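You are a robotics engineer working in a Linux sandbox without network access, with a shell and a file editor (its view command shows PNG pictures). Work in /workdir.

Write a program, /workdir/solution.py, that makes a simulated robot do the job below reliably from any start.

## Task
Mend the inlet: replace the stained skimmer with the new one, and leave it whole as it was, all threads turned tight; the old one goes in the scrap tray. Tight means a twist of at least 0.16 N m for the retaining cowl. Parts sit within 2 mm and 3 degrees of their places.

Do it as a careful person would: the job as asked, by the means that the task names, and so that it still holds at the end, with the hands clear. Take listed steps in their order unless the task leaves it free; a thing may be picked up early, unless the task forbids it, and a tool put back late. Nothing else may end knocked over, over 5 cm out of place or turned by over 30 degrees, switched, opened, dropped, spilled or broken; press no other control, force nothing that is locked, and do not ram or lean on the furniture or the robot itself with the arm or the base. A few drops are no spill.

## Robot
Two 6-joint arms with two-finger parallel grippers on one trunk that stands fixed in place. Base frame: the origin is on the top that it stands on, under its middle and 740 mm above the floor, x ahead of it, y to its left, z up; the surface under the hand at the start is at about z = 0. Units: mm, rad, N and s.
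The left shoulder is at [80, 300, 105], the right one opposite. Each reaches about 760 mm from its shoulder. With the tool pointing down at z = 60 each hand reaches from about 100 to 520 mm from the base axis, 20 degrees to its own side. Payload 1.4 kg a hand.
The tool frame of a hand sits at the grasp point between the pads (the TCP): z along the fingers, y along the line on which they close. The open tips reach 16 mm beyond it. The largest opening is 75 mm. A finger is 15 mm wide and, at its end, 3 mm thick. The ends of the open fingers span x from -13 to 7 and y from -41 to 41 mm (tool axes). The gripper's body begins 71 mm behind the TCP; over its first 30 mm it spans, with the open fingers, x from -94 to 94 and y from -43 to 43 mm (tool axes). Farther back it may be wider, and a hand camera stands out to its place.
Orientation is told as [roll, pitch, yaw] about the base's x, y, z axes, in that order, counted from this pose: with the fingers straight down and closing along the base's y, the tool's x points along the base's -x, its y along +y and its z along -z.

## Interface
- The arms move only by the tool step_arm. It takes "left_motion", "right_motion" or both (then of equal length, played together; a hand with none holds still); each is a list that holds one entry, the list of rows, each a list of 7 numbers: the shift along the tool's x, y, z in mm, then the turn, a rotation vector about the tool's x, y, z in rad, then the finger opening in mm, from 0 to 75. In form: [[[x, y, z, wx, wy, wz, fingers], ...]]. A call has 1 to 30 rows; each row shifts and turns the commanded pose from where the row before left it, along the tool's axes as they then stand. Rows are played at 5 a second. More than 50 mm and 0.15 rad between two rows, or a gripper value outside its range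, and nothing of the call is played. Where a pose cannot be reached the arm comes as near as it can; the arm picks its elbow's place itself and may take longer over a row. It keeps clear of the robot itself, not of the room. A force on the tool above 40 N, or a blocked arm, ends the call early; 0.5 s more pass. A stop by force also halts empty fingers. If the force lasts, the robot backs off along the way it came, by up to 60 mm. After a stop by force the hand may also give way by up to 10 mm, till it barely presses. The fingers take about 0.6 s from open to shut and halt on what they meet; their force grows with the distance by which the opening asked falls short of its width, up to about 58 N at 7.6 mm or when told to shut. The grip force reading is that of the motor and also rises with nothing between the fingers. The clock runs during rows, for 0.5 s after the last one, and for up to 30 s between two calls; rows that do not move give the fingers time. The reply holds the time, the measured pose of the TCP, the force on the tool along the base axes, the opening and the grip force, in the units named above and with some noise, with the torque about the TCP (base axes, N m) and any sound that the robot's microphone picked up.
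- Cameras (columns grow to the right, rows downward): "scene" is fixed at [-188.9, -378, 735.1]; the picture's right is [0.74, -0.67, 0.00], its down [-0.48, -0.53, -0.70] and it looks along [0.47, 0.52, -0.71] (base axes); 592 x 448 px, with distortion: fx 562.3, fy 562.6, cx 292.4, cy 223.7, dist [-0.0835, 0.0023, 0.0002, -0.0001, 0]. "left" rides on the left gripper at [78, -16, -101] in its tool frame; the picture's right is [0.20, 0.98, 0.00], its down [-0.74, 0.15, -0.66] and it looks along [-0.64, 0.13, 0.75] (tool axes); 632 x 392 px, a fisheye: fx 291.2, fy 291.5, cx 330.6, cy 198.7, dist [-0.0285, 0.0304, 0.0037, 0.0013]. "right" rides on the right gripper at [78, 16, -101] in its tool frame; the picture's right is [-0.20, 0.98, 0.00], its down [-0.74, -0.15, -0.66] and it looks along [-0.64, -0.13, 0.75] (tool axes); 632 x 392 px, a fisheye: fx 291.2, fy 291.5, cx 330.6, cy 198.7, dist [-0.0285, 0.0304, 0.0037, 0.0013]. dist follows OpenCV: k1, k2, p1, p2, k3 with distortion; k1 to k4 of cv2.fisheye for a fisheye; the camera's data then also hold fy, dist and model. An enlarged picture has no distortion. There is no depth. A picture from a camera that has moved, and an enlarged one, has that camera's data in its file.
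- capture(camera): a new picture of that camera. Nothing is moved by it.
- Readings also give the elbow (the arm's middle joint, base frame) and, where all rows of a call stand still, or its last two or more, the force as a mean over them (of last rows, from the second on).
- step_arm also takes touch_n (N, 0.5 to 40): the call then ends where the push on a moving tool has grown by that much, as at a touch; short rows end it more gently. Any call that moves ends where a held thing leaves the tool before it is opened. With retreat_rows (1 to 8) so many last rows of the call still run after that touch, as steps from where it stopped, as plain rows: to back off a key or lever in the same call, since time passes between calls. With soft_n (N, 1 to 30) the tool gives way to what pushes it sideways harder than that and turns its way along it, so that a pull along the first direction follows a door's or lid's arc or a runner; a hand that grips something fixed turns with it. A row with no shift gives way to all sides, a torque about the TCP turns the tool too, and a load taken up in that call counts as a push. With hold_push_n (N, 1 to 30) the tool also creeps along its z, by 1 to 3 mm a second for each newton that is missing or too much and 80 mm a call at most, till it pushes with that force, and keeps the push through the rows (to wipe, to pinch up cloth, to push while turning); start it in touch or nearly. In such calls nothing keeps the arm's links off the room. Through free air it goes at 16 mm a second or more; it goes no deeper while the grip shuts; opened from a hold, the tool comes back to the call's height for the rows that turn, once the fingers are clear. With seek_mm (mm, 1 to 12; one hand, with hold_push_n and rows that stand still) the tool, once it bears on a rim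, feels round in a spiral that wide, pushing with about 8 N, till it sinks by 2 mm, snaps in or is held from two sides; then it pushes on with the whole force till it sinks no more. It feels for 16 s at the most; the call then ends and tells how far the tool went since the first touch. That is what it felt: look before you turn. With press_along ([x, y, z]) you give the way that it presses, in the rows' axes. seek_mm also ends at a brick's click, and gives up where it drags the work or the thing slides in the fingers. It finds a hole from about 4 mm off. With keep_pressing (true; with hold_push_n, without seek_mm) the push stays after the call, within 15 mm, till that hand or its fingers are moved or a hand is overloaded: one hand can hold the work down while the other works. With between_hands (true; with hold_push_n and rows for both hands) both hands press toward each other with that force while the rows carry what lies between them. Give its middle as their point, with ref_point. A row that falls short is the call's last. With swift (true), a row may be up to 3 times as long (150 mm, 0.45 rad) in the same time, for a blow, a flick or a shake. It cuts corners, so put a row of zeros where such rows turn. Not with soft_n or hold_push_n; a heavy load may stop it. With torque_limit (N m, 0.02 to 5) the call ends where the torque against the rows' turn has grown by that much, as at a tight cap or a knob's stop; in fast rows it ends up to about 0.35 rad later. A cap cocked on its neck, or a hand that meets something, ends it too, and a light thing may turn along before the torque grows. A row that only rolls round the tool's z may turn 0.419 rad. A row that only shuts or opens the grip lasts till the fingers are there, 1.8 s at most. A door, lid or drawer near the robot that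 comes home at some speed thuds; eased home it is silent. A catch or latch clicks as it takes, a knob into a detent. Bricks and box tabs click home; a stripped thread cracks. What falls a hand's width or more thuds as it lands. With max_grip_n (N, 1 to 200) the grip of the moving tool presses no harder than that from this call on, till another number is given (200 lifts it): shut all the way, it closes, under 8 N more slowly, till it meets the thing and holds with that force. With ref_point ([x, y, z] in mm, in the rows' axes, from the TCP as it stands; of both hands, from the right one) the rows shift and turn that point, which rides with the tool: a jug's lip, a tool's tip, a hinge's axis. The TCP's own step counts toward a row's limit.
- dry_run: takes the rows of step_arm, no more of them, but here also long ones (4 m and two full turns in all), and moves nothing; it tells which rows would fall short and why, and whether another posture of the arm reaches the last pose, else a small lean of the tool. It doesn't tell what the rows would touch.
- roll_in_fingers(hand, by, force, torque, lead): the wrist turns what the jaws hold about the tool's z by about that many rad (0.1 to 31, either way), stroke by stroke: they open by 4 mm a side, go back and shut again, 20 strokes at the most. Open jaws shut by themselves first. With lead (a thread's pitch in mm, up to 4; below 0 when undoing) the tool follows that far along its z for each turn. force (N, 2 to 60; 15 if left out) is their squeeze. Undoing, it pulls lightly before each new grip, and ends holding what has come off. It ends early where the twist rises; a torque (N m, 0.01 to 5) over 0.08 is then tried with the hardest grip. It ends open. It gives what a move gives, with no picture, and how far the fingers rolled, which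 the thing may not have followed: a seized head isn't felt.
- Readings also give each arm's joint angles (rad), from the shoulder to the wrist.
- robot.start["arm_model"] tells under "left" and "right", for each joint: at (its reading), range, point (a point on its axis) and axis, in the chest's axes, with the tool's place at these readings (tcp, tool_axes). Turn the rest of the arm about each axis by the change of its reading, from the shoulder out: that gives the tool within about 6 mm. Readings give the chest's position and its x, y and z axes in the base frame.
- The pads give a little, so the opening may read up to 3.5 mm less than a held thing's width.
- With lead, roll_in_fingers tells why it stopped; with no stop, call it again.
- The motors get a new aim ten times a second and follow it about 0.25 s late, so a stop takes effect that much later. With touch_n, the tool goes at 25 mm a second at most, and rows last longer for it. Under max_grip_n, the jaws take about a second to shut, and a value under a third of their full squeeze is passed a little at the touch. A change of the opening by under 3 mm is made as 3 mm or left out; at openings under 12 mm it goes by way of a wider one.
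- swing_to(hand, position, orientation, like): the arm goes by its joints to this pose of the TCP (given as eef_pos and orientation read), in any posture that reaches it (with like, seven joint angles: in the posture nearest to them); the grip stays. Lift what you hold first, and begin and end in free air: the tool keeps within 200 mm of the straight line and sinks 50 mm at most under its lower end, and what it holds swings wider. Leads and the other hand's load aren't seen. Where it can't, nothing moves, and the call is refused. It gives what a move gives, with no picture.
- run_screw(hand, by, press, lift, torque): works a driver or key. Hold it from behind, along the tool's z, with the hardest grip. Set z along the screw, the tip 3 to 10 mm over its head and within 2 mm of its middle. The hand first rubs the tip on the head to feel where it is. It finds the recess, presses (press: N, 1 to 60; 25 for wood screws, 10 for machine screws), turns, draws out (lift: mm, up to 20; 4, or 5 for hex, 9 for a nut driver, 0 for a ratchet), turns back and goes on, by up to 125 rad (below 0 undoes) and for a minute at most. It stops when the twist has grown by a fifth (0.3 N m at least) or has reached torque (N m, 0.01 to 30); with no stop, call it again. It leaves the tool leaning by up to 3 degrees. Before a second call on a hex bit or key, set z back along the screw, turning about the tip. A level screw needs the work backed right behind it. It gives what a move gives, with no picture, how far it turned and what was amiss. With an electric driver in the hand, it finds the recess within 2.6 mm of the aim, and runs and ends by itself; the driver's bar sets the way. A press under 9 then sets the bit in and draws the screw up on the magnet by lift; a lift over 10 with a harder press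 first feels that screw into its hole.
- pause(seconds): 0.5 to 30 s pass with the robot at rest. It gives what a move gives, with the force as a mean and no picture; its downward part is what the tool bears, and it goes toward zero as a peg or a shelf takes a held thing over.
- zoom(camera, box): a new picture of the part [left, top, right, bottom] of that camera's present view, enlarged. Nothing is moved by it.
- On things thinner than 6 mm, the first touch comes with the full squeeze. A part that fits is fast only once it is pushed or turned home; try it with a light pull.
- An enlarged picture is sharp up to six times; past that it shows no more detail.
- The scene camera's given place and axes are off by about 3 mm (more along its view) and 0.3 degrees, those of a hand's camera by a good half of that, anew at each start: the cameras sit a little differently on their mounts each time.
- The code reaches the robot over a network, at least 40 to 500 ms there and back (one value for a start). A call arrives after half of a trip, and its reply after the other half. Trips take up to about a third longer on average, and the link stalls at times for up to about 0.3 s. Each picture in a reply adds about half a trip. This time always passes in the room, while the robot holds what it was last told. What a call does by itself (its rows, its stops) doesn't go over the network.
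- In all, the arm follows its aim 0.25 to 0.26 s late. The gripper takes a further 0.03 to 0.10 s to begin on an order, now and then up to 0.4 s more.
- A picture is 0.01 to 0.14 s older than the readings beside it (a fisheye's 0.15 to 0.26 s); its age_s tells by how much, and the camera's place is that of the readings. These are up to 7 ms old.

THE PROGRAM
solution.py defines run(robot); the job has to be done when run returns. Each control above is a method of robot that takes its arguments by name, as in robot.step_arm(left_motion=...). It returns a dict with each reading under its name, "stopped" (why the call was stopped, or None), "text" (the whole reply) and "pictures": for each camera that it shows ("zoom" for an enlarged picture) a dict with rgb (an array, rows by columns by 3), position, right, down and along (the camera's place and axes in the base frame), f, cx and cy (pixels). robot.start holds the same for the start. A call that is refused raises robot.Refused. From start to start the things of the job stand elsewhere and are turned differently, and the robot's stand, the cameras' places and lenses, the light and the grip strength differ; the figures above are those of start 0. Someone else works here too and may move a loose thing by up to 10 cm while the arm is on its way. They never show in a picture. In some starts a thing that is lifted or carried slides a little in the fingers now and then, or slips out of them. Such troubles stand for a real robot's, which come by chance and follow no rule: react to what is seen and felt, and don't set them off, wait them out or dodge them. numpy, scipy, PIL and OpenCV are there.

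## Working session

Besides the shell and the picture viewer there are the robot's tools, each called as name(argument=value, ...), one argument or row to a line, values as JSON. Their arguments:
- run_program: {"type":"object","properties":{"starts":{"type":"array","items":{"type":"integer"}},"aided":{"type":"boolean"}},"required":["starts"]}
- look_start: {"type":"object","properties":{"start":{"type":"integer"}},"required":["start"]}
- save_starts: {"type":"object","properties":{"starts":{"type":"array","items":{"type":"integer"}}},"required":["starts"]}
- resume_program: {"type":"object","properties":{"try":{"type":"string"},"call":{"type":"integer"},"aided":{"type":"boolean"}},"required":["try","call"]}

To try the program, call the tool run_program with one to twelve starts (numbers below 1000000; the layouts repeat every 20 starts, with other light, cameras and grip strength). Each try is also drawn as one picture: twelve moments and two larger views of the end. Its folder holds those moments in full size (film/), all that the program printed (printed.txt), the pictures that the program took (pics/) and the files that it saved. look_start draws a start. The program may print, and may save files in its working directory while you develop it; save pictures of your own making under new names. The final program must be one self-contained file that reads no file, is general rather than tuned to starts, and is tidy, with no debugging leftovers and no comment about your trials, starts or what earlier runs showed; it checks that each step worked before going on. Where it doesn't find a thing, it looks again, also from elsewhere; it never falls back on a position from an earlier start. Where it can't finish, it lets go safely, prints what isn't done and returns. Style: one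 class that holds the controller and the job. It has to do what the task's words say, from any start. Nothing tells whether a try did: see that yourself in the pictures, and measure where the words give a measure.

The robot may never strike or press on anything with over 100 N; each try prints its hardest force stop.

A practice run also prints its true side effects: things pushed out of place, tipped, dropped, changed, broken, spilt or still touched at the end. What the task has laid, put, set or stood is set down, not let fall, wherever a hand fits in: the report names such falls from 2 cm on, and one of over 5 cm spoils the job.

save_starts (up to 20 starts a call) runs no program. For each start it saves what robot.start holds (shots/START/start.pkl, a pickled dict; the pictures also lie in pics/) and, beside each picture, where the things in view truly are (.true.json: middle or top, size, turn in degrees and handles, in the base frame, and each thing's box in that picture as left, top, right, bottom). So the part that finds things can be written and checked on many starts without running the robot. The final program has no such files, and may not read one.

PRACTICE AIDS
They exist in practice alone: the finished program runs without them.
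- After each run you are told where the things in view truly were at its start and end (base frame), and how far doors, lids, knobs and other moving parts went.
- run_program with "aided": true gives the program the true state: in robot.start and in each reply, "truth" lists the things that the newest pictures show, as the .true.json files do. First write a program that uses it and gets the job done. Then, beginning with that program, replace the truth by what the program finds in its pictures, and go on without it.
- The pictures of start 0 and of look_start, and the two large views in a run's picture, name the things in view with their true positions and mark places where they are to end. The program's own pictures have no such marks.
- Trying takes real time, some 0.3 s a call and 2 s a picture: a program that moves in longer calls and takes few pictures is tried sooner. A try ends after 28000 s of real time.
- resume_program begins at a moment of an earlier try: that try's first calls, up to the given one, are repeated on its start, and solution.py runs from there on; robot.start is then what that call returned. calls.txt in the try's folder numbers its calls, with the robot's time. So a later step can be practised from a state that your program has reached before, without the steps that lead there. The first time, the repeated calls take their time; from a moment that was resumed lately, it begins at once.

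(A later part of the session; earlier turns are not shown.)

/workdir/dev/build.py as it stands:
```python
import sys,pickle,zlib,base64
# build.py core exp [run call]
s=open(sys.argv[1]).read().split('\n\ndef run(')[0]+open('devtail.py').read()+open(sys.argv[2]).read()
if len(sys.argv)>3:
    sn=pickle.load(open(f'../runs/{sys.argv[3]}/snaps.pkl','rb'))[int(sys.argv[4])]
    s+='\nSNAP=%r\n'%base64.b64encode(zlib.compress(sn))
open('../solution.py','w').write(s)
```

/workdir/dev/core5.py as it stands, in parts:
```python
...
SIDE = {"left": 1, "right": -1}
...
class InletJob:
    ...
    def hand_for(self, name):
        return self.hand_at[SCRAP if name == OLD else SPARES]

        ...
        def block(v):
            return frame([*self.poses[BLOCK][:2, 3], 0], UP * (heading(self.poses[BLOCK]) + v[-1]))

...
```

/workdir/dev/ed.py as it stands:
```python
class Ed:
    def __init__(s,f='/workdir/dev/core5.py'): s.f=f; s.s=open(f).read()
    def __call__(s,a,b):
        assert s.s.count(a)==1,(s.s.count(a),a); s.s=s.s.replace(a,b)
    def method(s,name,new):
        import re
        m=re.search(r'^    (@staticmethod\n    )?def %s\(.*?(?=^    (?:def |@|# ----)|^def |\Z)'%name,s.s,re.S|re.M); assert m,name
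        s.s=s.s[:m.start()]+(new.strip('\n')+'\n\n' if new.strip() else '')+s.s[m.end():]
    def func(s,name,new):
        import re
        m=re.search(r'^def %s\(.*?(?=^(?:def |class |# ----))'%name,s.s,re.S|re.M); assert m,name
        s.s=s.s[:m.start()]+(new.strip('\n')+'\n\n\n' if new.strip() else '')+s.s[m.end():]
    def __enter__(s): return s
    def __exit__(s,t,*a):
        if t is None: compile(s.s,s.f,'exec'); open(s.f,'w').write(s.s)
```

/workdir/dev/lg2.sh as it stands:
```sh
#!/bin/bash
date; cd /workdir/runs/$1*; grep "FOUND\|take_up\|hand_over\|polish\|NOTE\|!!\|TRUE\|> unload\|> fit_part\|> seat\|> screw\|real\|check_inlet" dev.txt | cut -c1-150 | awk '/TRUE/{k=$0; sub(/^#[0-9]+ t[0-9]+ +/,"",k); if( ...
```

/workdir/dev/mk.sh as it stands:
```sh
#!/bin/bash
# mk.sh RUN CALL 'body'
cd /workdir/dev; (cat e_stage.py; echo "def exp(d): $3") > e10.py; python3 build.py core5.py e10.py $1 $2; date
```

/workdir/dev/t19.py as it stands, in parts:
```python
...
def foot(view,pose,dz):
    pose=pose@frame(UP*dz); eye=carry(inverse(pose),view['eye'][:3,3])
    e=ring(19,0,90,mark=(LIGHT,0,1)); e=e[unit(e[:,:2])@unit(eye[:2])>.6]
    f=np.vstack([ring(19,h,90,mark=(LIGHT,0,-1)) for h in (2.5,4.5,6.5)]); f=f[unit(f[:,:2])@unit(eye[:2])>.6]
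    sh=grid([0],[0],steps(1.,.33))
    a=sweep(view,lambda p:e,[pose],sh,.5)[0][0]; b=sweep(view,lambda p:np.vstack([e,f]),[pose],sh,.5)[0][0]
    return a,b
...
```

```bash
cd /workdir/dev; cat > p8.py <<'E'
from ed import Ed
with Ed() as rep:
    rep('''        toward = np.arctan2(-block[1], -block[0])
        rated = []
''','''        toward, hands = np.arctan2(-block[1], -block[0]), {self.held[name][0], self.hand_for(name)}
        rated = []
''')
    rep('''            rated.append((min(room, 45.0) - clutter - 0.2 * distance - 12 * abs(angle - toward - wish), tuple(foot)))
        hands = {self.held[name][0], self.hand_for(name)}
''','''            across = max(0.0, *(-SIDE[hand] * foot[1] - 110 for hand in hands))
            rated.append((min(room, 45.0) - clutter - across - 0.2 * distance - 12 * abs(angle - toward - wish), tuple(foot)))
''')
E
python3 p8.py; ./mk.sh 036_start84 227 'stage(d,UPPER,40.); finish(d,[lambda:d.build(NEW,*STACK)])'
```

```text
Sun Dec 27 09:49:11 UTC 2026
```

resume_program(
  try="036_start84",
  call=227,
  aided=true,
)

```text
start 84: the program ran to its end; ended at 479 s after 73 calls; force stops 0; side effects: none; picture: runs/042_start84/film.png
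truly, at the start (base frame, mm): new skimmer middle [255.0, 168.0, 15.0], turned 124.0 degrees; gas cone middle [290.0, -10.0, 95.0], turned -90.0 degrees; retaining cowl middle [290.0, -10.0, 64.0], turned -90.0 degrees; scrap tray top [331.0, -199.0, 4.0], turned -111.0 degrees; yellow duster middle [408.0, 396.0, 17.0], its own corners [[301.0, 466.0, 1.0], [304.0, 364.0, 1.0], [497.0, 387.0, 1.0], [448.0, 505.0, 1.0]], 33% lying open; scrap tray middle [331.0, -199.0, 8.0], turned -111.0 degrees; spares tray middle [280.0, 154.0, 8.0], turned -88.0 degrees; ion inlet leaflet middle [548.0, 65.0, 133.0], turned -81.0 degrees; inlet block middle [290.0, -10.0, 24.0], turned -90.0 degrees
truly, at the end (base frame, mm): new skimmer middle [290.0, -10.0, 55.0], turned 128.0 degrees; white spacer ring middle [289.0, -10.0, 60.0], turned -99.0 degrees; sampling cone middle [289.0, -10.0, 73.0], turned -99.0 degrees; beige insulator ring middle [289.0, -10.0, 78.0], turned -99.0 degrees; gas cone middle [289.0, -10.0, 95.0], turned -98.0 degrees; retaining cowl middle [166.0, 12.0, 29.0], turned -32.0 degrees; stained skimmer middle [331.0, -200.0, 15.0], turned -89.0 degrees; scrap tray top [331.0, -199.0, 4.0], turned -111.0 degrees; scrap tray middle [331.0, -199.0, 8.0], turned -111.0 degrees; spares tray middle [280.0, 154.0, 8.0], turned -88.0 degrees; yellow duster middle [408.0, 396.0, 17.0], its own corners [[301.0, 466.0, 1.0], [304.0, 364.0, 1.0], [497.0, 387.0, 1.0], [448.0, 505.0, 1.0]], 33% lying open; inlet block middle [290.0, -10.0, 24.0], turned -90.0 degrees; ion inlet leaflet middle [548.0, 65.0, 133.0], turned -81.0 degrees
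drop spacer ring + sampling cone + insulator ring + gas cone at [248. -33.  64.] off 44.0
```

```bash
cd /workdir/dev; ./lg2.sh 042
```

```text
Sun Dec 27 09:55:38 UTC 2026
#232 t368    TRUE new skimmer [290.0, -10.0, 55.0] tilt 0
#232 t368    TRUE white spacer ring [251.0, -34.0, 39.0] tilt 4
#232 t368    TRUE sampling cone [250.0, -34.0, 53.0] tilt 4
#232 t368    TRUE beige insulator ring [250.0, -34.0, 57.0] tilt 4
#232 t368    TRUE gas cone [248.0, -34.0, 74.0] tilt 4
#232 t368    TRUE retaining cowl [166.0, 12.0, 29.0] tilt 0
#232 t368    TRUE stained skimmer [331.0, -200.0, 15.0] tilt 0
#237 t371   FOUND stack of  spac [247.0, -32.0, 52.0] t0 az0 loose
#237 t371 > take_up spacer ring + sampling cone + insulator ring + gas cone left [247. -32.  50.] yaw -120 slant 0
#242 t388 > unload spacer ring + sampling cone + insulator ring + gas cone
#258 t420   FOUND stack of  spac [179.0, -77.0, 20.0] t0 az0 loose
#258 t420    TRUE white spacer ring [183.0, -77.0, 7.0] tilt 0
#258 t420    TRUE sampling cone [183.0, -77.0, 20.0] tilt 0
#258 t420    TRUE beige insulator ring [183.0, -78.0, 25.0] tilt 0
#258 t420    TRUE gas cone [183.0, -77.0, 42.0] tilt 0
#258 t420 > check_inlet
#262 t431 < check_inlet True
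#262 t431 > fit_part spacer ring + sampling cone + insulator ring + gas cone
#274 t446 > seat spacer ring + sampling cone + insulator ring + gas cone 53.0
#298 t474    TRUE white spacer ring [289.0, -10.0, 60.0] tilt 0
#298 t474    TRUE sampling cone [289.0, -10.0, 73.0] tilt 0
#298 t474    TRUE beige insulator ring [289.0, -10.0, 78.0] tilt 0
#298 t474    TRUE gas cone [289.0, -10.0, 95.0] tilt 0
#300 t479 real 332 cpu 25
```

```bash
cd /workdir/dev; wc -l core5.py; cat mk.sh; cat e_stage.py; ls /workdir | head -80
```

```text
1727 core5.py
#!/bin/bash
# mk.sh RUN CALL 'body'
cd /workdir/dev; (cat e_stage.py; echo "def exp(d): $3") > e10.py; python3 build.py core5.py e10.py $1 $2; date
def stage(d,name,off,to=None):
    """carry a held part on its usual path (to the inlet, or from it to a foot place) and let go off mm from the axis"""
    hand=d.held[name][0]; b=d.poses[BLOCK][:3,3]
    top=max([48]+[l+PARTS[p]['tiers'][-1][1] for p,l in d.built.items()])
    start=d.tool(hand); goal=d.holding(name,b+UP*(top+7) if to is None else to+UP*12,d.yaw(hand,start))
    poses=[start]+d.between(hand,start,goal,5.)
    h=np.array([d.safe_height(hand,p,7.) for p in poses]); h[[0,-1]]=np.maximum(h[[0,-1]],[start[2,3],goal[2,3]])
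    h=np.minimum(np.maximum.accumulate(h),np.maximum.accumulate(h[::-1])[::-1]); o=np.arange(len(poses)); h=(h-4*np.abs(o-o[:,None])).max(1)
    poses=[moved(p,UP*(z-p[2,3])) for p,z in zip(poses,h)]
    d.move(hand,poses[0],6.,2.)
    poses=[p for p in poses if (np.linalg.norm(p[:2,3]-b[:2])>off)==(to is None)]
    d.play(hand,d.rows_through(hand,poses[1::2]+poses[-1:])+d.still(hand,1))
    foot=d.where(name)[:3,3]; print('drop',name,'at',foot.round(),'off',np.linalg.norm(foot[:2]-b[:2]).round())
    d.lose(name); d.grip(hand,46. if name!=COWL else 62.); d.opening[hand]=0.; d.call('pause',seconds=2); d.play(hand,d.still(hand,6)); d.truth()
def finish(d,steps):
    try:
        d.insist(d.recover)
        for st in steps: d.insist(st)
    except (RuntimeError,LookupError) as e: print('Stopped',e)
    d.truth(); d.let_go()
def drag(d,hand,N,P,length,pace=1.5):
    tool=d.tool(hand); way=unit(tool[:3,0]*[-1,-1,0])
    def T():
        d.call('capture',camera=hand); d.truth()
    T(); d.grip(hand,0,N); press=dict(hold_push_n=P,press_along=[*map(float,-tool[2,:3])])
    for k in range(3):
        d.play(hand,d.rows_to(hand,moved(d.tool(hand),way*length/3),pace),**press); T()
    d.grip(hand,54.); d.move(hand,moved(d.tool(hand),50*UP),8.); T()
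dev
pics
runs
shots
solution.py
start0
```

```bash
cd /workdir/dev; sed -n 1,520p core5.py
```

```text
"""Replaces the stained skimmer of an ion inlet.

The hand on the side of the spares unscrews the cowl and sets it and the parts above the skimmer aside,
the other hand takes the stained skimmer to the scrap tray, and the first builds the inlet up again.
Things are found by laying models of their edges on the pictures. Each arm learns its joint errors from
views of the inlet block. Lengths are in mm, and a part's pose is that of the middle of its foot.
"""
from contextlib import suppress
from functools import cache
from itertools import islice, zip_longest

import cv2
import numpy as np
from scipy.ndimage import map_coordinates
from scipy.optimize import least_squares
from scipy.spatial.transform import Rotation

UP = np.array([0.0, 0.0, 1.0])
DOWN = np.diag([-1.0, 1.0, -1.0])
SIDE = {"left": 1, "right": -1}
OTHER = {"left": "right", "right": "left"}
JOINTS = [0, 1, 3, 4, 5, 6]
WRIST = 3
# Likely size of an arm's errors: joint offsets, sag per N m, shift and turn of the camera, shift of the shoulder.
ARM_SPREAD = np.r_[np.radians([1.5, 1.5, 1.5, 2.5, 2.5, 2.5, 0.15, 0.3, 0.6]), [0.3] * 3, np.radians([0.25] * 3), 6, 6]
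# Where the left hand views the block from to learn them, as offset and yaw; the right hand mirrors this.
STATIONS = [(-30, 140, 125, -1.35), (-115, 30, 100, -0.25), (-100, -50, 110, 0.4), (0, 0, 135, 0.75), (0, 0, 130, -2.3)]

# A finger in tool axes, y counted from its pad: the outline that the camera sees, and points that enclose it.
FINGER_OUTLINE = np.array([[6.1, 7.1, -10.7], [6.1, 2.6, 14.8], [5.4, 1.1, 16.0],
                           [4.2, 0.2, 16.0], [-5.8, -0.2, 14.8], [-31.0, 0.6, -13.9]])
FINGER = np.array([[x, y, 16 - 87 * share] for share in (0, 0.06, 0.12, 0.2, 0.3, 0.45, 0.6, 0.8, 1)
                   for x in (7, -6.5 - 79 * share) for y in (0, 3 + 29 * share ** 1.5)])
GRIPPER_BODY = np.array([[x, y, -71] for x in np.linspace(-94, 100, 9) for y in (-43, 0, 43)], float)
TIPS = 16.0

BLOCK, SPARES, SCRAP = "inlet block", "spares tray", "scrap tray"
COWL, OLD, NEW = "retaining cowl", "stained skimmer", "new skimmer"
STACK = SPACER, SAMPLER, INSULATOR, GAS = "spacer ring", "sampling cone", "insulator ring", "gas cone"
BLOCK_TOP, TRAY_FLOOR, TRAY_RIM, FLANGE = 32.0, 4.0, 16.0, 9.0
BOSS_TIERS = [(27, 36), (22, 44), (15, 48)]
THREAD_PITCH, THREAD_LENGTH = 1.5, 4.5
TURNING_GRIP = 30.0
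# A fallen piece is taken with the tool at most this far from upright, and the TCP this far short of its middle.
SLANT, PINCH = 0.75, 11.0
TRIES = 7
# Where to look from for a fallen piece, as offsets from the place where it was lost.
ROUND = [(0, 0), (-90, 0), (-40, 90), (-40, -90), (-130, 60), (-130, -60), (30, 170), (30, -170)]
SECTORS = np.array([[np.cos(angle), np.sin(angle)] for angle in np.arange(6) * np.pi / 3])
LIGHT, BLUE, RED = range(3)
NEAR, ALL, FAR = 1, 0, -1

# Round edges of an upright piece: radius, height, the side that shows, picture layer, sign of the step inward (0: either).
COLLAR_EDGES = [(18.8, 8.7, ALL, LIGHT, 0), (15.1, 9, NEAR, LIGHT, 0), (15.1, 11.6, NEAR, LIGHT, 0), (13.85, 12.8, ALL, LIGHT, 0)]
RING_EDGES = [*COLLAR_EDGES, (10.9, 12.9, ALL, LIGHT, 0)]
CONE_EDGES = [*COLLAR_EDGES, (10.05, 12.9, ALL, LIGHT, 0), (0.8, 21.9, ALL, LIGHT, -1)]
GAS_EDGES = [(19, 7.9, NEAR, LIGHT, 1), (19, 8.5, FAR, LIGHT, 0), (15.1, 11.25, NEAR, LIGHT, 1),
             (13, 12.9, ALL, LIGHT, -1), (2.4, 28.5, ALL, BLUE, -1)]
COWL_EDGES = [(26.75, 55.6, NEAR, LIGHT, 0), (26.1, 56.4, FAR, BLUE, 1), (25.2, 57, NEAR, LIGHT, 0), (15.7, 57, ALL, LIGHT, 0)]
JOINT_EDGES = {SAMPLER: [(18.9, 0, NEAR, BLUE, -1)], INSULATOR: [(19, -0.1, NEAR, BLUE, 1)],
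               GAS: [(18.9, 0.1, NEAR, BLUE, 1), (19, -0.1, NEAR, LIGHT, -1)]}
# Shapes: the section as (radius, height) corners, the edges above the foot, and (radius, top) of enclosing cylinders.
COLLAR = [(15.4, 4.3), (15.3, 1), (16.2, 0), (18.9, 0), (19, 8.7), (15.1, 9), (15.1, 11.8), (13.9, 12.9)]
RING = dict(section=[(10.9, 4.3), *COLLAR, (10.9, 12.9)], edges=RING_EDGES, tiers=[(19, 13)])
CONE = dict(section=[(0, 17), (8.8, 8), (8.8, 4.3), *COLLAR, (10, 12.9), (0, 22.5)], edges=CONE_EDGES, tiers=[(19, 13), (8, 22)])
NOZZLE = dict(section=[(0, 24), (12, 8), (12, 4.3), *COLLAR[:-1], (13, 12.9), (2.7, 28.5), (0, 28.5)], edges=GAS_EDGES, tiers=[(19, 13), (10, 29)])
CUP = dict(section=[(15.7, 50), (23, 50), (23, 0), (27, 0), (27, 55.4), (25.2, 57), (15.7, 57)], edges=COWL_EDGES, tiers=[(27, 57)])
# Seat is the height of a piece's foot on the block. It stands out in a picture layer with a sign, and has a range of light and of blue.
PIECES = {
    OLD: dict(CONE, seat=44.0, contrast=(BLUE, -1), hue=[(0, 9), (-9, -0.33)], grasp=18.0),
    NEW: dict(CONE, seat=44.0, contrast=(LIGHT, 1), hue=[(0, 9), (-0.33, 0.6)], opening=48.0),
    SPACER: dict(RING, seat=53.0, contrast=(LIGHT, 1), hue=[(4.6, 9), (-0.26, 0.3)]),
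    SAMPLER: dict(CONE, seat=62.0, contrast=(BLUE, -1), hue=[(0, 9), (-9, -0.33)]),
    INSULATOR: dict(RING, seat=71.0, contrast=(BLUE, -1), hue=[(4.0, 9), (-0.75, -0.14)]),
    GAS: dict(NOZZLE, seat=80.0, contrast=(LIGHT, -1), hue=[(0, 4.8), (-0.3, 0.35)]),
    COWL: dict(CUP, seat=36.0, contrast=(BLUE, 1), hue=[(0, 9), (0.35, 9)], grasp=22.0, opening=70.0, play=12.0, margin=20.0),
}


def stacked(pieces):
    """Describes pieces that stand on one another and are handled as one part.

    Grasp is the height of the TCP over its foot, play how far it may slide from there, opening that of the fingers round it,
    and margin how high it is carried over things.
    """
    lowest, top, rise = PIECES[pieces[0]], PIECES[pieces[-1]], FLANGE * (len(pieces) - 1)
    edges = [(27, 0, NEAR, BLUE, 1) if pieces == (COWL,) else (19, 0, NEAR, LIGHT, 0)]
    for number, piece in enumerate(pieces):
        own = (JOINT_EDGES[piece] if number else []) + (top["edges"] if piece == pieces[-1] else [])
        edges += [(radius, height + FLANGE * number, *mark) for radius, height, *mark in own]
    solid = np.zeros((256, 128), np.uint8)
    for number, piece in enumerate(pieces):
        cv2.fillPoly(solid, [np.rint(4 * (np.array(PIECES[piece]["section"]) + [0, 2 + FLANGE * number])).astype(np.int32)], 1)
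    tiers = [(radius, height + rise) for radius, height in top["tiers"]]
    usual = dict(grasp=17.5, play=4.5, opening=54.0, margin=7.0)
    return dict(usual | lowest, pieces=pieces, edges=edges, tiers=tiers, solid=cv2.erode(solid, np.ones((5, 5))) > 0)


RUNS = [STACK[first:last] for first in range(4) for last in range(4, first, -1)]
PARTS = {" + ".join(pieces): stacked(pieces) for pieces in [(OLD,), (NEW,), *RUNS, (COWL,)]}
UPPER = " + ".join(STACK)


# ---- poses

def frame(place=(0, 0, 0), turn=(0, 0, 0)):
    pose = np.eye(4)
    pose[:3, :3] = cv2.Rodrigues(np.array(turn, float))[0]
    pose[:3, 3] = place
    return pose


def upright(place, yaw):
    pose = frame(place, UP * yaw)
    pose[:3, :3] = pose[:3, :3] @ DOWN
    return pose


def inverse(pose):
    back = np.eye(4)
    back[:3, :3] = pose[:3, :3].T
    back[:3, 3] = -pose[:3, :3].T @ pose[:3, 3]
    return back


def carry(pose, points):
    return np.asarray(points, float) @ pose[:3, :3].T + pose[:3, 3]


def gap(start, end):
    """Shift and turn, in the common frame, that lead from one pose to another."""
    return np.r_[end[:3, 3] - start[:3, 3], Rotation.from_matrix(end[:3, :3] @ start[:3, :3].T).as_rotvec()]


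def moved(pose, shift, turn=(0, 0, 0)):
    out = frame(pose[:3, 3] + shift, turn)
    out[:3, :3] = out[:3, :3] @ pose[:3, :3]
    return out


def heading(pose):
    return np.arctan2(-pose[0, 1], pose[1, 1])


def tilt(pose):
    return np.arccos(min(1.0, abs(pose[2, 2])))


def stands(pose):
    return pose[2, 2] > 0.993


def wrap(angle, period=2 * np.pi):
    return (angle + period / 2) % period - period / 2


def unit(vectors):
    return vectors / np.maximum(np.linalg.norm(vectors, axis=-1, keepdims=True), 1e-9)


def steps(reach, step):
    count = int(round(reach / step))
    return np.arange(-count, count + 1) * step


def grid(*axes):
    return np.stack(np.meshgrid(*axes), -1).reshape(-1, len(axes))


# ---- edge models: rows of point, tangent, picture layer, sign of the step to the tangent's left, weight

def ring(radius, height, count, centre=(0, 0), mark=(LIGHT, 1, 1)):
    a = np.linspace(0, 2 * np.pi, count, endpoint=False)
    return np.c_[centre[0] + radius * np.cos(a), centre[1] + radius * np.sin(a), np.full(count, float(height)),
                 -np.sin(a), np.cos(a), np.zeros(count), np.tile(mark, (count, 1))]


def line(start, end, count, margin, mark):
    start, end = np.array(start, float), np.array(end, float)
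    share = np.linspace(margin, 1 - margin, count)[:, None]
    return np.c_[start + share * (end - start), np.tile([*unit(end - start), *mark], (count, 1))]


def rectangle(half, height, count, mark):
    corners = np.c_[np.array([[1, 1], [-1, 1], [-1, -1], [1, -1]]) * half, [height] * 4]
    return np.vstack([line(a, b, count, 0.08, mark) for a, b in zip(corners, np.roll(corners, -1, 0))])


def edges_of(name, eye):
    """The edges of a thing that show from the point eye, both in the thing's own frame."""
    if name == BLOCK:
        holes = [ring(3.8, BLOCK_TOP, 14, centre, (LIGHT, -1, 1)) for centre in grid([-40, 40], [-40, 40])]
        return np.vstack(holes + [rectangle([50, 50], BLOCK_TOP - 1.3, 18, (LIGHT, 1, 0.15))])
    if name in (SPARES, SCRAP):
        mark = (LIGHT if name == SPARES else RED, 1, 0.3)
        foot, floor, rim = (rectangle([65 - inset, 55 - inset], height, 16, mark) for inset, height in ((1, 1), (4, 5), (0.5, 15.5)))
        near = np.cross(foot[:, 3:6], eye - foot[:, :3])[:, 2:] < 0
        return np.where(near, foot, rim) if name == SCRAP else np.vstack([rim, np.where(near, foot, floor)[::2]])
    pieces = []
    for radius, height, side, layer, sign in PARTS[name]["edges"]:
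        curve = ring(radius, height, int(np.clip(2.5 * radius, 24, 48)), mark=(layer, sign, 1))
        facing = (unit(curve[:, :2]) * unit(eye[:2] - curve[:, :2])).sum(1)
        pieces.append(curve[side * facing >= 0.2 * abs(side)])
    return np.vstack(pieces)


def middle(name):
    return UP * PARTS[name]["tiers"][0][1] / 2


def passes_through(name, points, eye, way=1):
    """For each point, whether the ray from it toward the eye (or away from it) passes through a part."""
    rays = points[:, None] + way * np.arange(1.0, 50, 1.5)[:, None] * unit(eye - points)[:, None]
    rows, columns = 4 * (rays[..., 2] + 2), 4 * np.hypot(rays[..., 0], rays[..., 1])
    return PARTS[name]["solid"][np.clip(rows, 0, 255).astype(int), np.clip(columns, 0, 127).astype(int)].any(1)


@cache
def face_rings(piece):
    """Rings along the middles of a piece's faces, and their normals. Their weight below zero says that no edge is there."""
    rings, normals, section = [], [], np.array(PIECES[piece]["section"], float)
    for start, end in zip(section, np.roll(section, -1, 0)):
        length, (sideways, upward) = np.linalg.norm(end - start), unit(end - start)[::-1] * [1, -1]
        for radius, height in np.linspace(start, end, int(length ** 0.6) + 2)[1:-1] if length > 2.5 else []:
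            rings.append(ring(radius, height, int(radius), mark=(LIGHT, 0, -1)))
            normals.append((unit(rings[-1][:, :3] * [1, 1, 0]) * sideways + UP * upward) * min(length, 6))
    return np.vstack(rings), np.vstack(normals)


def faces_of(name, eye, piece):
    """The face rings of one of a part's pieces that show from the point eye."""
    curve, normals = face_rings(piece)
    curve = curve + np.r_[UP * FLANGE * PARTS[name]["pieces"].index(piece), np.zeros(6)]
    curve = curve[(normals * unit(eye - curve[:, :3])).sum(1) > 1.6]
    return curve[~passes_through(name, curve[:, :3], eye)]


@cache
def corner_rings(piece):
    knurl = [line(point, point + 18 * UP, 2, 0.1, (LIGHT, 0, 1)) for point in ring(27, 35, 24)[:, :3] if piece == COWL]
    return np.vstack(knurl + [ring(radius, height, int(1.5 * radius), mark=(LIGHT, 0, 1)) for radius, height in PIECES[piece]["section"]])


def looks_of(piece, eye):
    """The edges and faces of a piece that show from the point eye, on whichever side that is."""
    way, turn = eye - middle(piece), frame(turn=UP * np.arctan2(eye[1], eye[0]))
    curve = looks_from(piece, round(np.arccos(unit(way)[2]) * 32) / 32, 40 * round(np.linalg.norm(way) / 40) + 1)
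    return np.c_[carry(turn, curve[:, :3]), carry(turn, curve[:, 3:6]), curve[:, 6:]]


@cache
def looks_from(piece, angle, distance):
    eye = middle(piece) + distance * np.array([np.sin(angle), 0, np.cos(angle)])
    section, curves = PIECES[piece]["section"], [corner_rings(piece)]
    for (radius, height), (next_radius, next_height) in zip(section, section[1:]):
        if next_height > height + 5:
            cosine = (radius + (next_radius - radius) * (eye[2] - height) / (next_height - height)) / (eye[0] + 1e-9)
            for side in (1, -1) if abs(cosine) < 1 else ():
                flank = frame(turn=UP * side * np.arccos(cosine))
                ends = carry(flank, [[radius, 0, height], [next_radius, 0, next_height]])
                curves.append(line(*ends, int((next_height - height) / 3), 0.15, (LIGHT, 0, 1)))
    curve = np.vstack(curves)
    curve = curve[~passes_through(piece, curve[:, :3], eye)]
    across = np.rint(curve[:, :3] @ np.linalg.svd([eye])[2][1:].T / 2)
    curve = curve[np.unique(across @ [1, 1000], return_index=True)[1]]
    if piece not in (GAS, NEW):
        rim = ~passes_through(piece, curve[:, :3], eye, -1) & (np.hypot(curve[:, 0], curve[:, 1]) > 0.6 * PIECES[piece]["tiers"][0][0])
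        inward = np.sign((np.cross(eye - curve[:, :3], curve[:, 3:6]) * (middle(piece) - curve[:, :3])).sum(1))
        curve[rim, 6], curve[rim, 7] = PIECES[piece]["contrast"][0], inward[rim] * PIECES[piece]["contrast"][1]
    return np.vstack([curve, faces_of(piece, eye, piece)])


def behind_cylinder(eye, points, foot, radius, height):
    levels = foot[2] + np.linspace(0, height, 12)[:, None]
    share = (levels - points[:, 2]) / (eye[2] - points[:, 2])
    crossing = points[:, :2] + share[..., None] * (eye[:2] - points[:, :2])
    return ((share > 0) & (np.linalg.norm(crossing - foot[:2], axis=-1) < radius)).any(0)


# ---- pictures

def camera_pose(picture):
    pose = frame(picture["position"])
    pose[:3, :3] = Rotation.from_matrix(np.array([picture[k] for k in ("right", "down", "along")]).T).as_matrix()
    return pose


def project(picture, points):
    """Pixels of points given in the camera's frame."""
    x, y, z = np.moveaxis(points, -1, 0)
    k = picture.get("dist")
    if picture.get("model") == "fisheye":
        off = np.hypot(x, y) + 1e-9
        angle = np.arctan2(off, z)
        square = angle * angle
        scale = angle * (1 + square * (k[0] + square * (k[1] + square * (k[2] + square * k[3])))) / off
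    else:
        scale = 1 / np.maximum(z, 1.0)
        if k is not None:
            square = np.minimum((x * x + y * y) * scale * scale, 1.5)
            scale = scale * (1 + square * (k[0] + square * k[1]))
    return np.stack([picture["cx"] + picture["f"] * x * scale, picture["cy"] + picture.get("fy", picture["f"]) * y * scale], -1)


def as_view(picture, eye):
    """A picture with its camera's pose, its layers and a mask of the pixels that may be used."""
    red, green, blue = np.log(np.moveaxis(picture["rgb"], -1, 0).astype(np.float32) + 15)
    rows, columns = np.indices(blue.shape)[:, 3:-3, 3:-3]
    lit = np.hypot(columns - picture["cx"], rows - picture["cy"]) < (1.1 * picture["f"] if picture.get("model") == "fisheye" else np.inf)
    return dict(picture, eye=eye, layers=np.stack([blue, blue - red, red - green]), free=np.pad(lit.astype(np.uint8), 3))


def blurred(view, blur):
    return np.stack([cv2.GaussianBlur(layer, (0, 0), blur) for layer in view["layers"]])


def pixel_index(view, pixels):
    height, width = view["free"].shape
    pixels = np.clip(np.rint(pixels), 0, [width - 1, height - 1]).astype(int)
    return pixels[..., 1] * width + pixels[..., 0]


def outline(view, pose, curve):
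    """Pixels of a curve and the normals that point to its left as the camera sees it."""
    pose = inverse(view["eye"]) @ pose
    pixels = project(view, carry(pose, curve[:, :3]))
    along = unit(project(view, carry(pose, curve[:, :3] + 0.2 * curve[:, 3:6])) - pixels)
    return pixels, np.c_[along[:, 1], -along[:, 0]]


def pixels_per_mm(view, pose):
    return view["f"] / np.linalg.norm(pose[:3, 3] + 20 * UP - view["eye"][:3, 3])


def sight_axes(view, place):
    """Two directions across the line of sight to a place, and the one along it."""
    along = unit(place - view["eye"][:3, 3])
    across = unit(np.cross(along, view["eye"][:3, 1]))
    return np.array([across, np.cross(along, across), along])


def sweep(view, model, poses, shifts, grain):
    """For each pose the shift that lays the model best on edges, as (score, pose), the best first."""
    blur = max(0.8, 0.6 * grain * pixels_per_mm(view, poses[len(poses) // 2]))
    free = cv2.erode(view["free"], np.ones((2 * int(1.5 * blur) + 1,) * 2, np.uint8))
    down, right = (slope.reshape(-1) for slope in np.gradient(blurred(view, blur), axis=(1, 2)) * (free * blur / 0.07))
    back, rated = inverse(view["eye"]), []
    for pose in poses:
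        curve = model(pose)
        normals = outline(view, pose, curve)[1]
        points = carry(back @ pose, curve[:, :3])[None] + (shifts @ back[:3, :3].T)[:, None]
        index = pixel_index(view, project(view, points)) + curve[:, 6].astype(int) * free.size
        slope = right[index] * normals[:, 0] + down[index] * normals[:, 1]
        edge = curve[:, 8] > 0
        weights = np.where(edge, 1 / edge.sum(), -1 / max(1, (~edge).sum()))
        score = np.tanh(np.where(curve[:, 7] == 0, np.abs(slope), slope * curve[:, 7])) @ weights
        rated.append((score.max(), moved(pose, shifts[score.argmax()])))
    return sorted(rated, key=lambda item: -item[0])


def find_edges(layers, curve, pixels, normals, reach):
    """For each point of a curve the steepest fitting edge along its normal, and whether there is one."""
    offsets = steps(reach, 0.5)
    at = pixels[:, None] + offsets[:, None] * normals[:, None]
    profile = map_coordinates(layers, [curve[:, 6:7] + 0 * offsets, at[..., 1], at[..., 0]], order=1, mode="nearest")
    slope = 2 * np.gradient(profile, axis=1)
    slope = np.where(curve[:, 7:8] == 0, np.abs(slope), slope * curve[:, 7:8])
    best, peak = slope.argmax(1), slope.max(1)
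    weight = np.clip(slope - 0.5 * peak[:, None], 0, None) * (np.abs(offsets - offsets[best, None]) < 2.1)
    offset = (weight * offsets).sum(1) / (weight.sum(1) + 1e-9)
    return pixels + offset[:, None] * normals, (peak > 0.03) & (best > 0) & (best < len(offsets) - 1)


def fit_edges(view, curve, pose, spread, reaches):
    """Fits a curve's pose to edges. Gives the pose, which of the points in view lie on edges, and the covariance."""
    curve = curve[view["free"].ravel()[pixel_index(view, outline(view, pose, curve)[0])] > 0]
    if len(curve) < 20:
        return pose, np.zeros(1), None
    layers, back, x = blurred(view, 0.9), inverse(view["eye"]), np.zeros(6)

    def posed(v):
        return pose @ frame(v[:3] * spread[:3], v[3:] * spread[3:])

    def misses(v):
        return ((project(view, carry(back @ posed(v), curve[:, :3])) - edges) * normals).sum(1)

    for number, reach in enumerate(reaches, 1):
        pixels, normals = outline(view, posed(x), curve)
        edges, good = find_edges(layers, curve, pixels, normals, max(reach, 3.0))
        weight = good * (curve[:, 8] if number == len(reaches) else 1.0) / max(0.6, reach / 5)
        fit = least_squares(lambda v: np.r_[misses(v) * weight, v], x, loss="soft_l1", max_nfev=20)
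        x = fit.x
    on_edge = good & (np.abs(misses(x)) * np.sqrt(curve[:, 8]) < 1.5)
    return posed(x), on_edge, np.linalg.pinv(fit.jac.T @ fit.jac) * np.outer(spread, spread)


def spot(view, model, guess, reach, grain, spread, swing=0.0, axis=UP):
    """Fits a model that lies within reach of a guess, and may be turned by swing about one of its axes."""
    size = np.linalg.norm(model(guess)[:, :3], axis=1).mean()
    axes = sight_axes(view, guess[:3, 3] + 20 * UP)

    def best_near(pose, span, step, turn, depths):
        poses = [pose @ frame(turn=np.multiply(axis, angle)) for angle in steps(turn, 1.5 * step / size)]
        return sweep(view, model, poses, grid(steps(span, step), steps(span, step), depths) @ axes, step)[0]

    rough = [guess] + [best_near(guess, reach, grain, swing, [share * spread[2]])[1] for share in (-2, 0, 2)]
    fine = [best_near(pose, 1.4 * grain, max(0.33, grain / 3), min(swing, 1.5 * grain / size), steps(1.5, 0.5) * spread[2]) for pose in rough]
    pose = max(fine, key=lambda item: item[0])[1]
    reaches = np.array([1.2, 0.6, 0.3, 0.0]) * grain * pixels_per_mm(view, pose)
    return fit_edges(view, model(pose), pose, np.array(spread, float), reaches)


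def aimed_at(view, centre, reach, grain):
    """A view turned toward a place, with two pixels to a grain. Its layers are the steps of light and blue in 16 directions."""
    eye, span = view["eye"].copy(), steps(reach, grain / 2)
    eye[:3, :3], distance = sight_axes(view, centre).T, np.linalg.norm(centre - eye[:3, 3])
    pixels = project(view, carry(inverse(view["eye"]) @ eye, grid(span, span, [distance]))).reshape(len(span), -1, 2).astype(np.float32)
    free = cv2.erode(cv2.remap(view["free"], pixels, None, cv2.INTER_NEAREST), np.ones((5, 5), np.uint8))
    layers = [cv2.GaussianBlur(cv2.remap(layer, pixels, None, cv2.INTER_LINEAR), (0, 0), 1.2) for layer in view["layers"][:2]]
    down, right = np.gradient(np.array(layers), axis=(1, 2)) * (free * np.float32(17))
    angles = np.arange(16, dtype=np.float32)[:, None, None, None] * np.pi / 8
    return dict(eye=eye, f=2 * distance / grain, cx=len(span) // 2, cy=len(span) // 2, free=free,
                layers=np.tanh(right * np.cos(angles) + down * np.sin(angles)))


def sweep_turned(view, piece, pose, turns, reach, depths, grain):
    """Scores and poses, the best first, of a piece that is turned about its middle and shifted across and along the line of sight.

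    Edges have to show on nearly all sides of it, and none on its faces.
    """
    centre = frame(middle(piece))
    view = aimed_at(view, carry(pose, middle(piece)), 1.7 * PIECES[piece]["tiers"][0][0] + reach, grain)
    eye, rated = view["eye"], []
    shifts = grid(*[steps(2 * reach / grain, 1 + (reach > 2)).astype(int)] * 2)
    nearer = 1 - np.array(depths)[:, None, None] / (view["f"] * grain / 2)
    for turn in turns:
        turned = pose @ centre @ frame(turn=turn) @ inverse(centre)
        curve = looks_of(piece, carry(inverse(turned), eye[:3, 3]))
        pixels, normals = outline(view, turned, curve)
        direction = (np.rint(np.arctan2(normals[:, 1], normals[:, 0]) * 8 / np.pi) + 8 * (curve[:, 7] < 0)) % 16
        index = pixel_index(view, view["cx"] + (pixels - view["cx"]) * nearer) + (2 * direction + curve[:, 6]).astype(int) * view["free"].size
        values = view["layers"].take(index.T[:, :, None] + shifts @ [1, len(view["free"])], mode="clip").reshape(len(curve), -1)
        np.abs(values, out=values, where=curve[:, 7:8] == 0)
        edge = curve[:, 8] > 0
        sectors = np.maximum(0, SECTORS @ unit(pixels - pixels[edge].mean(0)).T) ** 6 * edge
        weights = np.float32(np.vstack([edge, ~edge, sectors]) * (1 + np.abs(curve[:, 7])))
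        edges, faces, *sides = weights / (weights.sum(1, keepdims=True) + 1e-6) @ values
        score = (2 * edges + np.sort(sides, axis=0)[1]) / (2.4 + 60 / edge.sum()) - faces * 0.45 / grain
        depth, shift = divmod(score.argmax(), len(shifts))
        swung = eye @ frame(turn=np.cross(UP, [*shifts[shift], 0]) / view["f"]) @ frame(UP * depths[depth]) @ inverse(eye)
        rated.append((score.max(), swung @ turned))
    return sorted(rated, key=lambda item: -item[0])


def polish(view, piece, pose, reach):
    """The score and pose of a piece that lies about like this, within reach."""
    for swing, span, depth, grain in ((0.14, reach, 9, 0.9), (0.05, 0.9, 6, 0.45), (0.025, 0.45, 3, 0.45)):
        turns = grid(steps(swing, min(swing, 0.07)), steps(swing, min(swing, 0.07)), [0])
        score, pose = sweep_turned(view, piece, pose, turns, span, steps(depth, depth / 3), grain)[0]
    return score, pose


def tumbled(view, piece, centre, reach):
    """Scores and poses, the best first, of a piece that lies in any way with its middle within reach of a place."""
    number = np.arange(400) + 0.5
    turns = np.arccos(1 - number / 200)[:, None] * np.c_[np.cos(2.4 * number), np.sin(2.4 * number), 0 * number]
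    rough, flip = [], frame(UP * (PIECES[piece]["tiers"][0][1] if piece == COWL else FLANGE), [np.pi, 0, 0])
    for _, pose in sweep_turned(view, piece, frame(centre - middle(piece)), turns, reach, [-9, -3, 3, 9], 0.9):
        if len(rough) < 12 and all(pose[:3, 2] @ other[:3, 2] < 0.96 for other in rough):
            rough.append(pose)
    return sorted((polish(view, piece, pose, 1.8) for pose in rough + [pose @ flip for pose in rough[:2]]), key=lambda item: -item[0])


def of_hue(view, piece, points):
    """For those of the points that show in a view, whether they have a piece's colour there."""
    index = pixel_index(view, project(view, carry(inverse(view["eye"]), points)))
    light, blue, red = view["layers"].reshape(3, -1)[:, index[view["free"].ravel()[index] > 0]]
    (darkest, brightest), (warmest, coldest) = PIECES[piece]["hue"]
    return (darkest < light) & (light < brightest) & (warmest < blue) & (blue < coldest) & (red < np.maximum(0.3, -0.7 * blue))


def colours_match(view, name, pose):
    eye = carry(inverse(pose), view["eye"][:3, 3])
    matches = [of_hue(view, piece, carry(pose, faces_of(name, eye, piece)[:, :3])) for piece in PARTS[name]["pieces"]]
    return all(match.sum() >= 0.45 * len(match) for match in matches)


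def unevenness(view, points):
    return view["layers"].reshape(3, -1)[:, pixel_index(view, project(view, carry(inverse(view["eye"]), points)))].std(1).max()


def blobs(view, piece, centre, reach):
    """Places on the table, the likeliest first, where something of a piece's size stands out as that piece would."""
    (layer, sign), span = PIECES[piece]["contrast"], steps(reach, 4.0)
    places = grid(span, span, [0]) + [*centre[:2], 0] + middle(piece)
    index = pixel_index(view, project(view, carry(inverse(view["eye"]), places))).reshape(len(span), -1)
    seen, plan, size = view["free"].ravel()[index].astype(np.float32), view["layers"][layer].ravel()[index], PIECES[piece]["tiers"][0][0] / 8
    near, wide = (cv2.GaussianBlur(plan * seen, (0, 0), blur) / (cv2.GaussianBlur(seen, (0, 0), blur) + 1e-6) for blur in (size, 2.5 * size))
    score = (sign * (near - wide) * seen).ravel()
    while score.max() > 0.1:
        place = places[score.argmax()]
        score[np.linalg.norm(places - place, axis=1) < 14 * size] = 0
        yield place


def triangulate(piece, sightings):
    """The pose of a piece that was seen in two views, or None if they are too alike or disagree."""
    centres = [carry(pose, middle(piece)) for _, pose in sightings]
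    axes = [sight_axes(view, centre) * [[1], [1], [0.25]] for (view, _), centre in zip(sightings, centres)]
    centre, miss = np.linalg.lstsq(np.vstack(axes), np.concatenate([rows @ centre for rows, centre in zip(axes, centres)]), rcond=None)[:2]
    first, second = (pose for _, pose in sightings)
    if miss[0] > 12 or first[:3, 2] @ second[:3, 2] < 0.975 or unit(axes[0][2]) @ unit(axes[1][2]) > 0.985:
        return None
    pose = moved(first, 0, np.cross(first[:3, 2], second[:3, 2]) / 2)
    return moved(pose, centre - carry(pose, middle(piece)))


class InletJob:
    def __init__(self, robot):
        self.robot = robot
```

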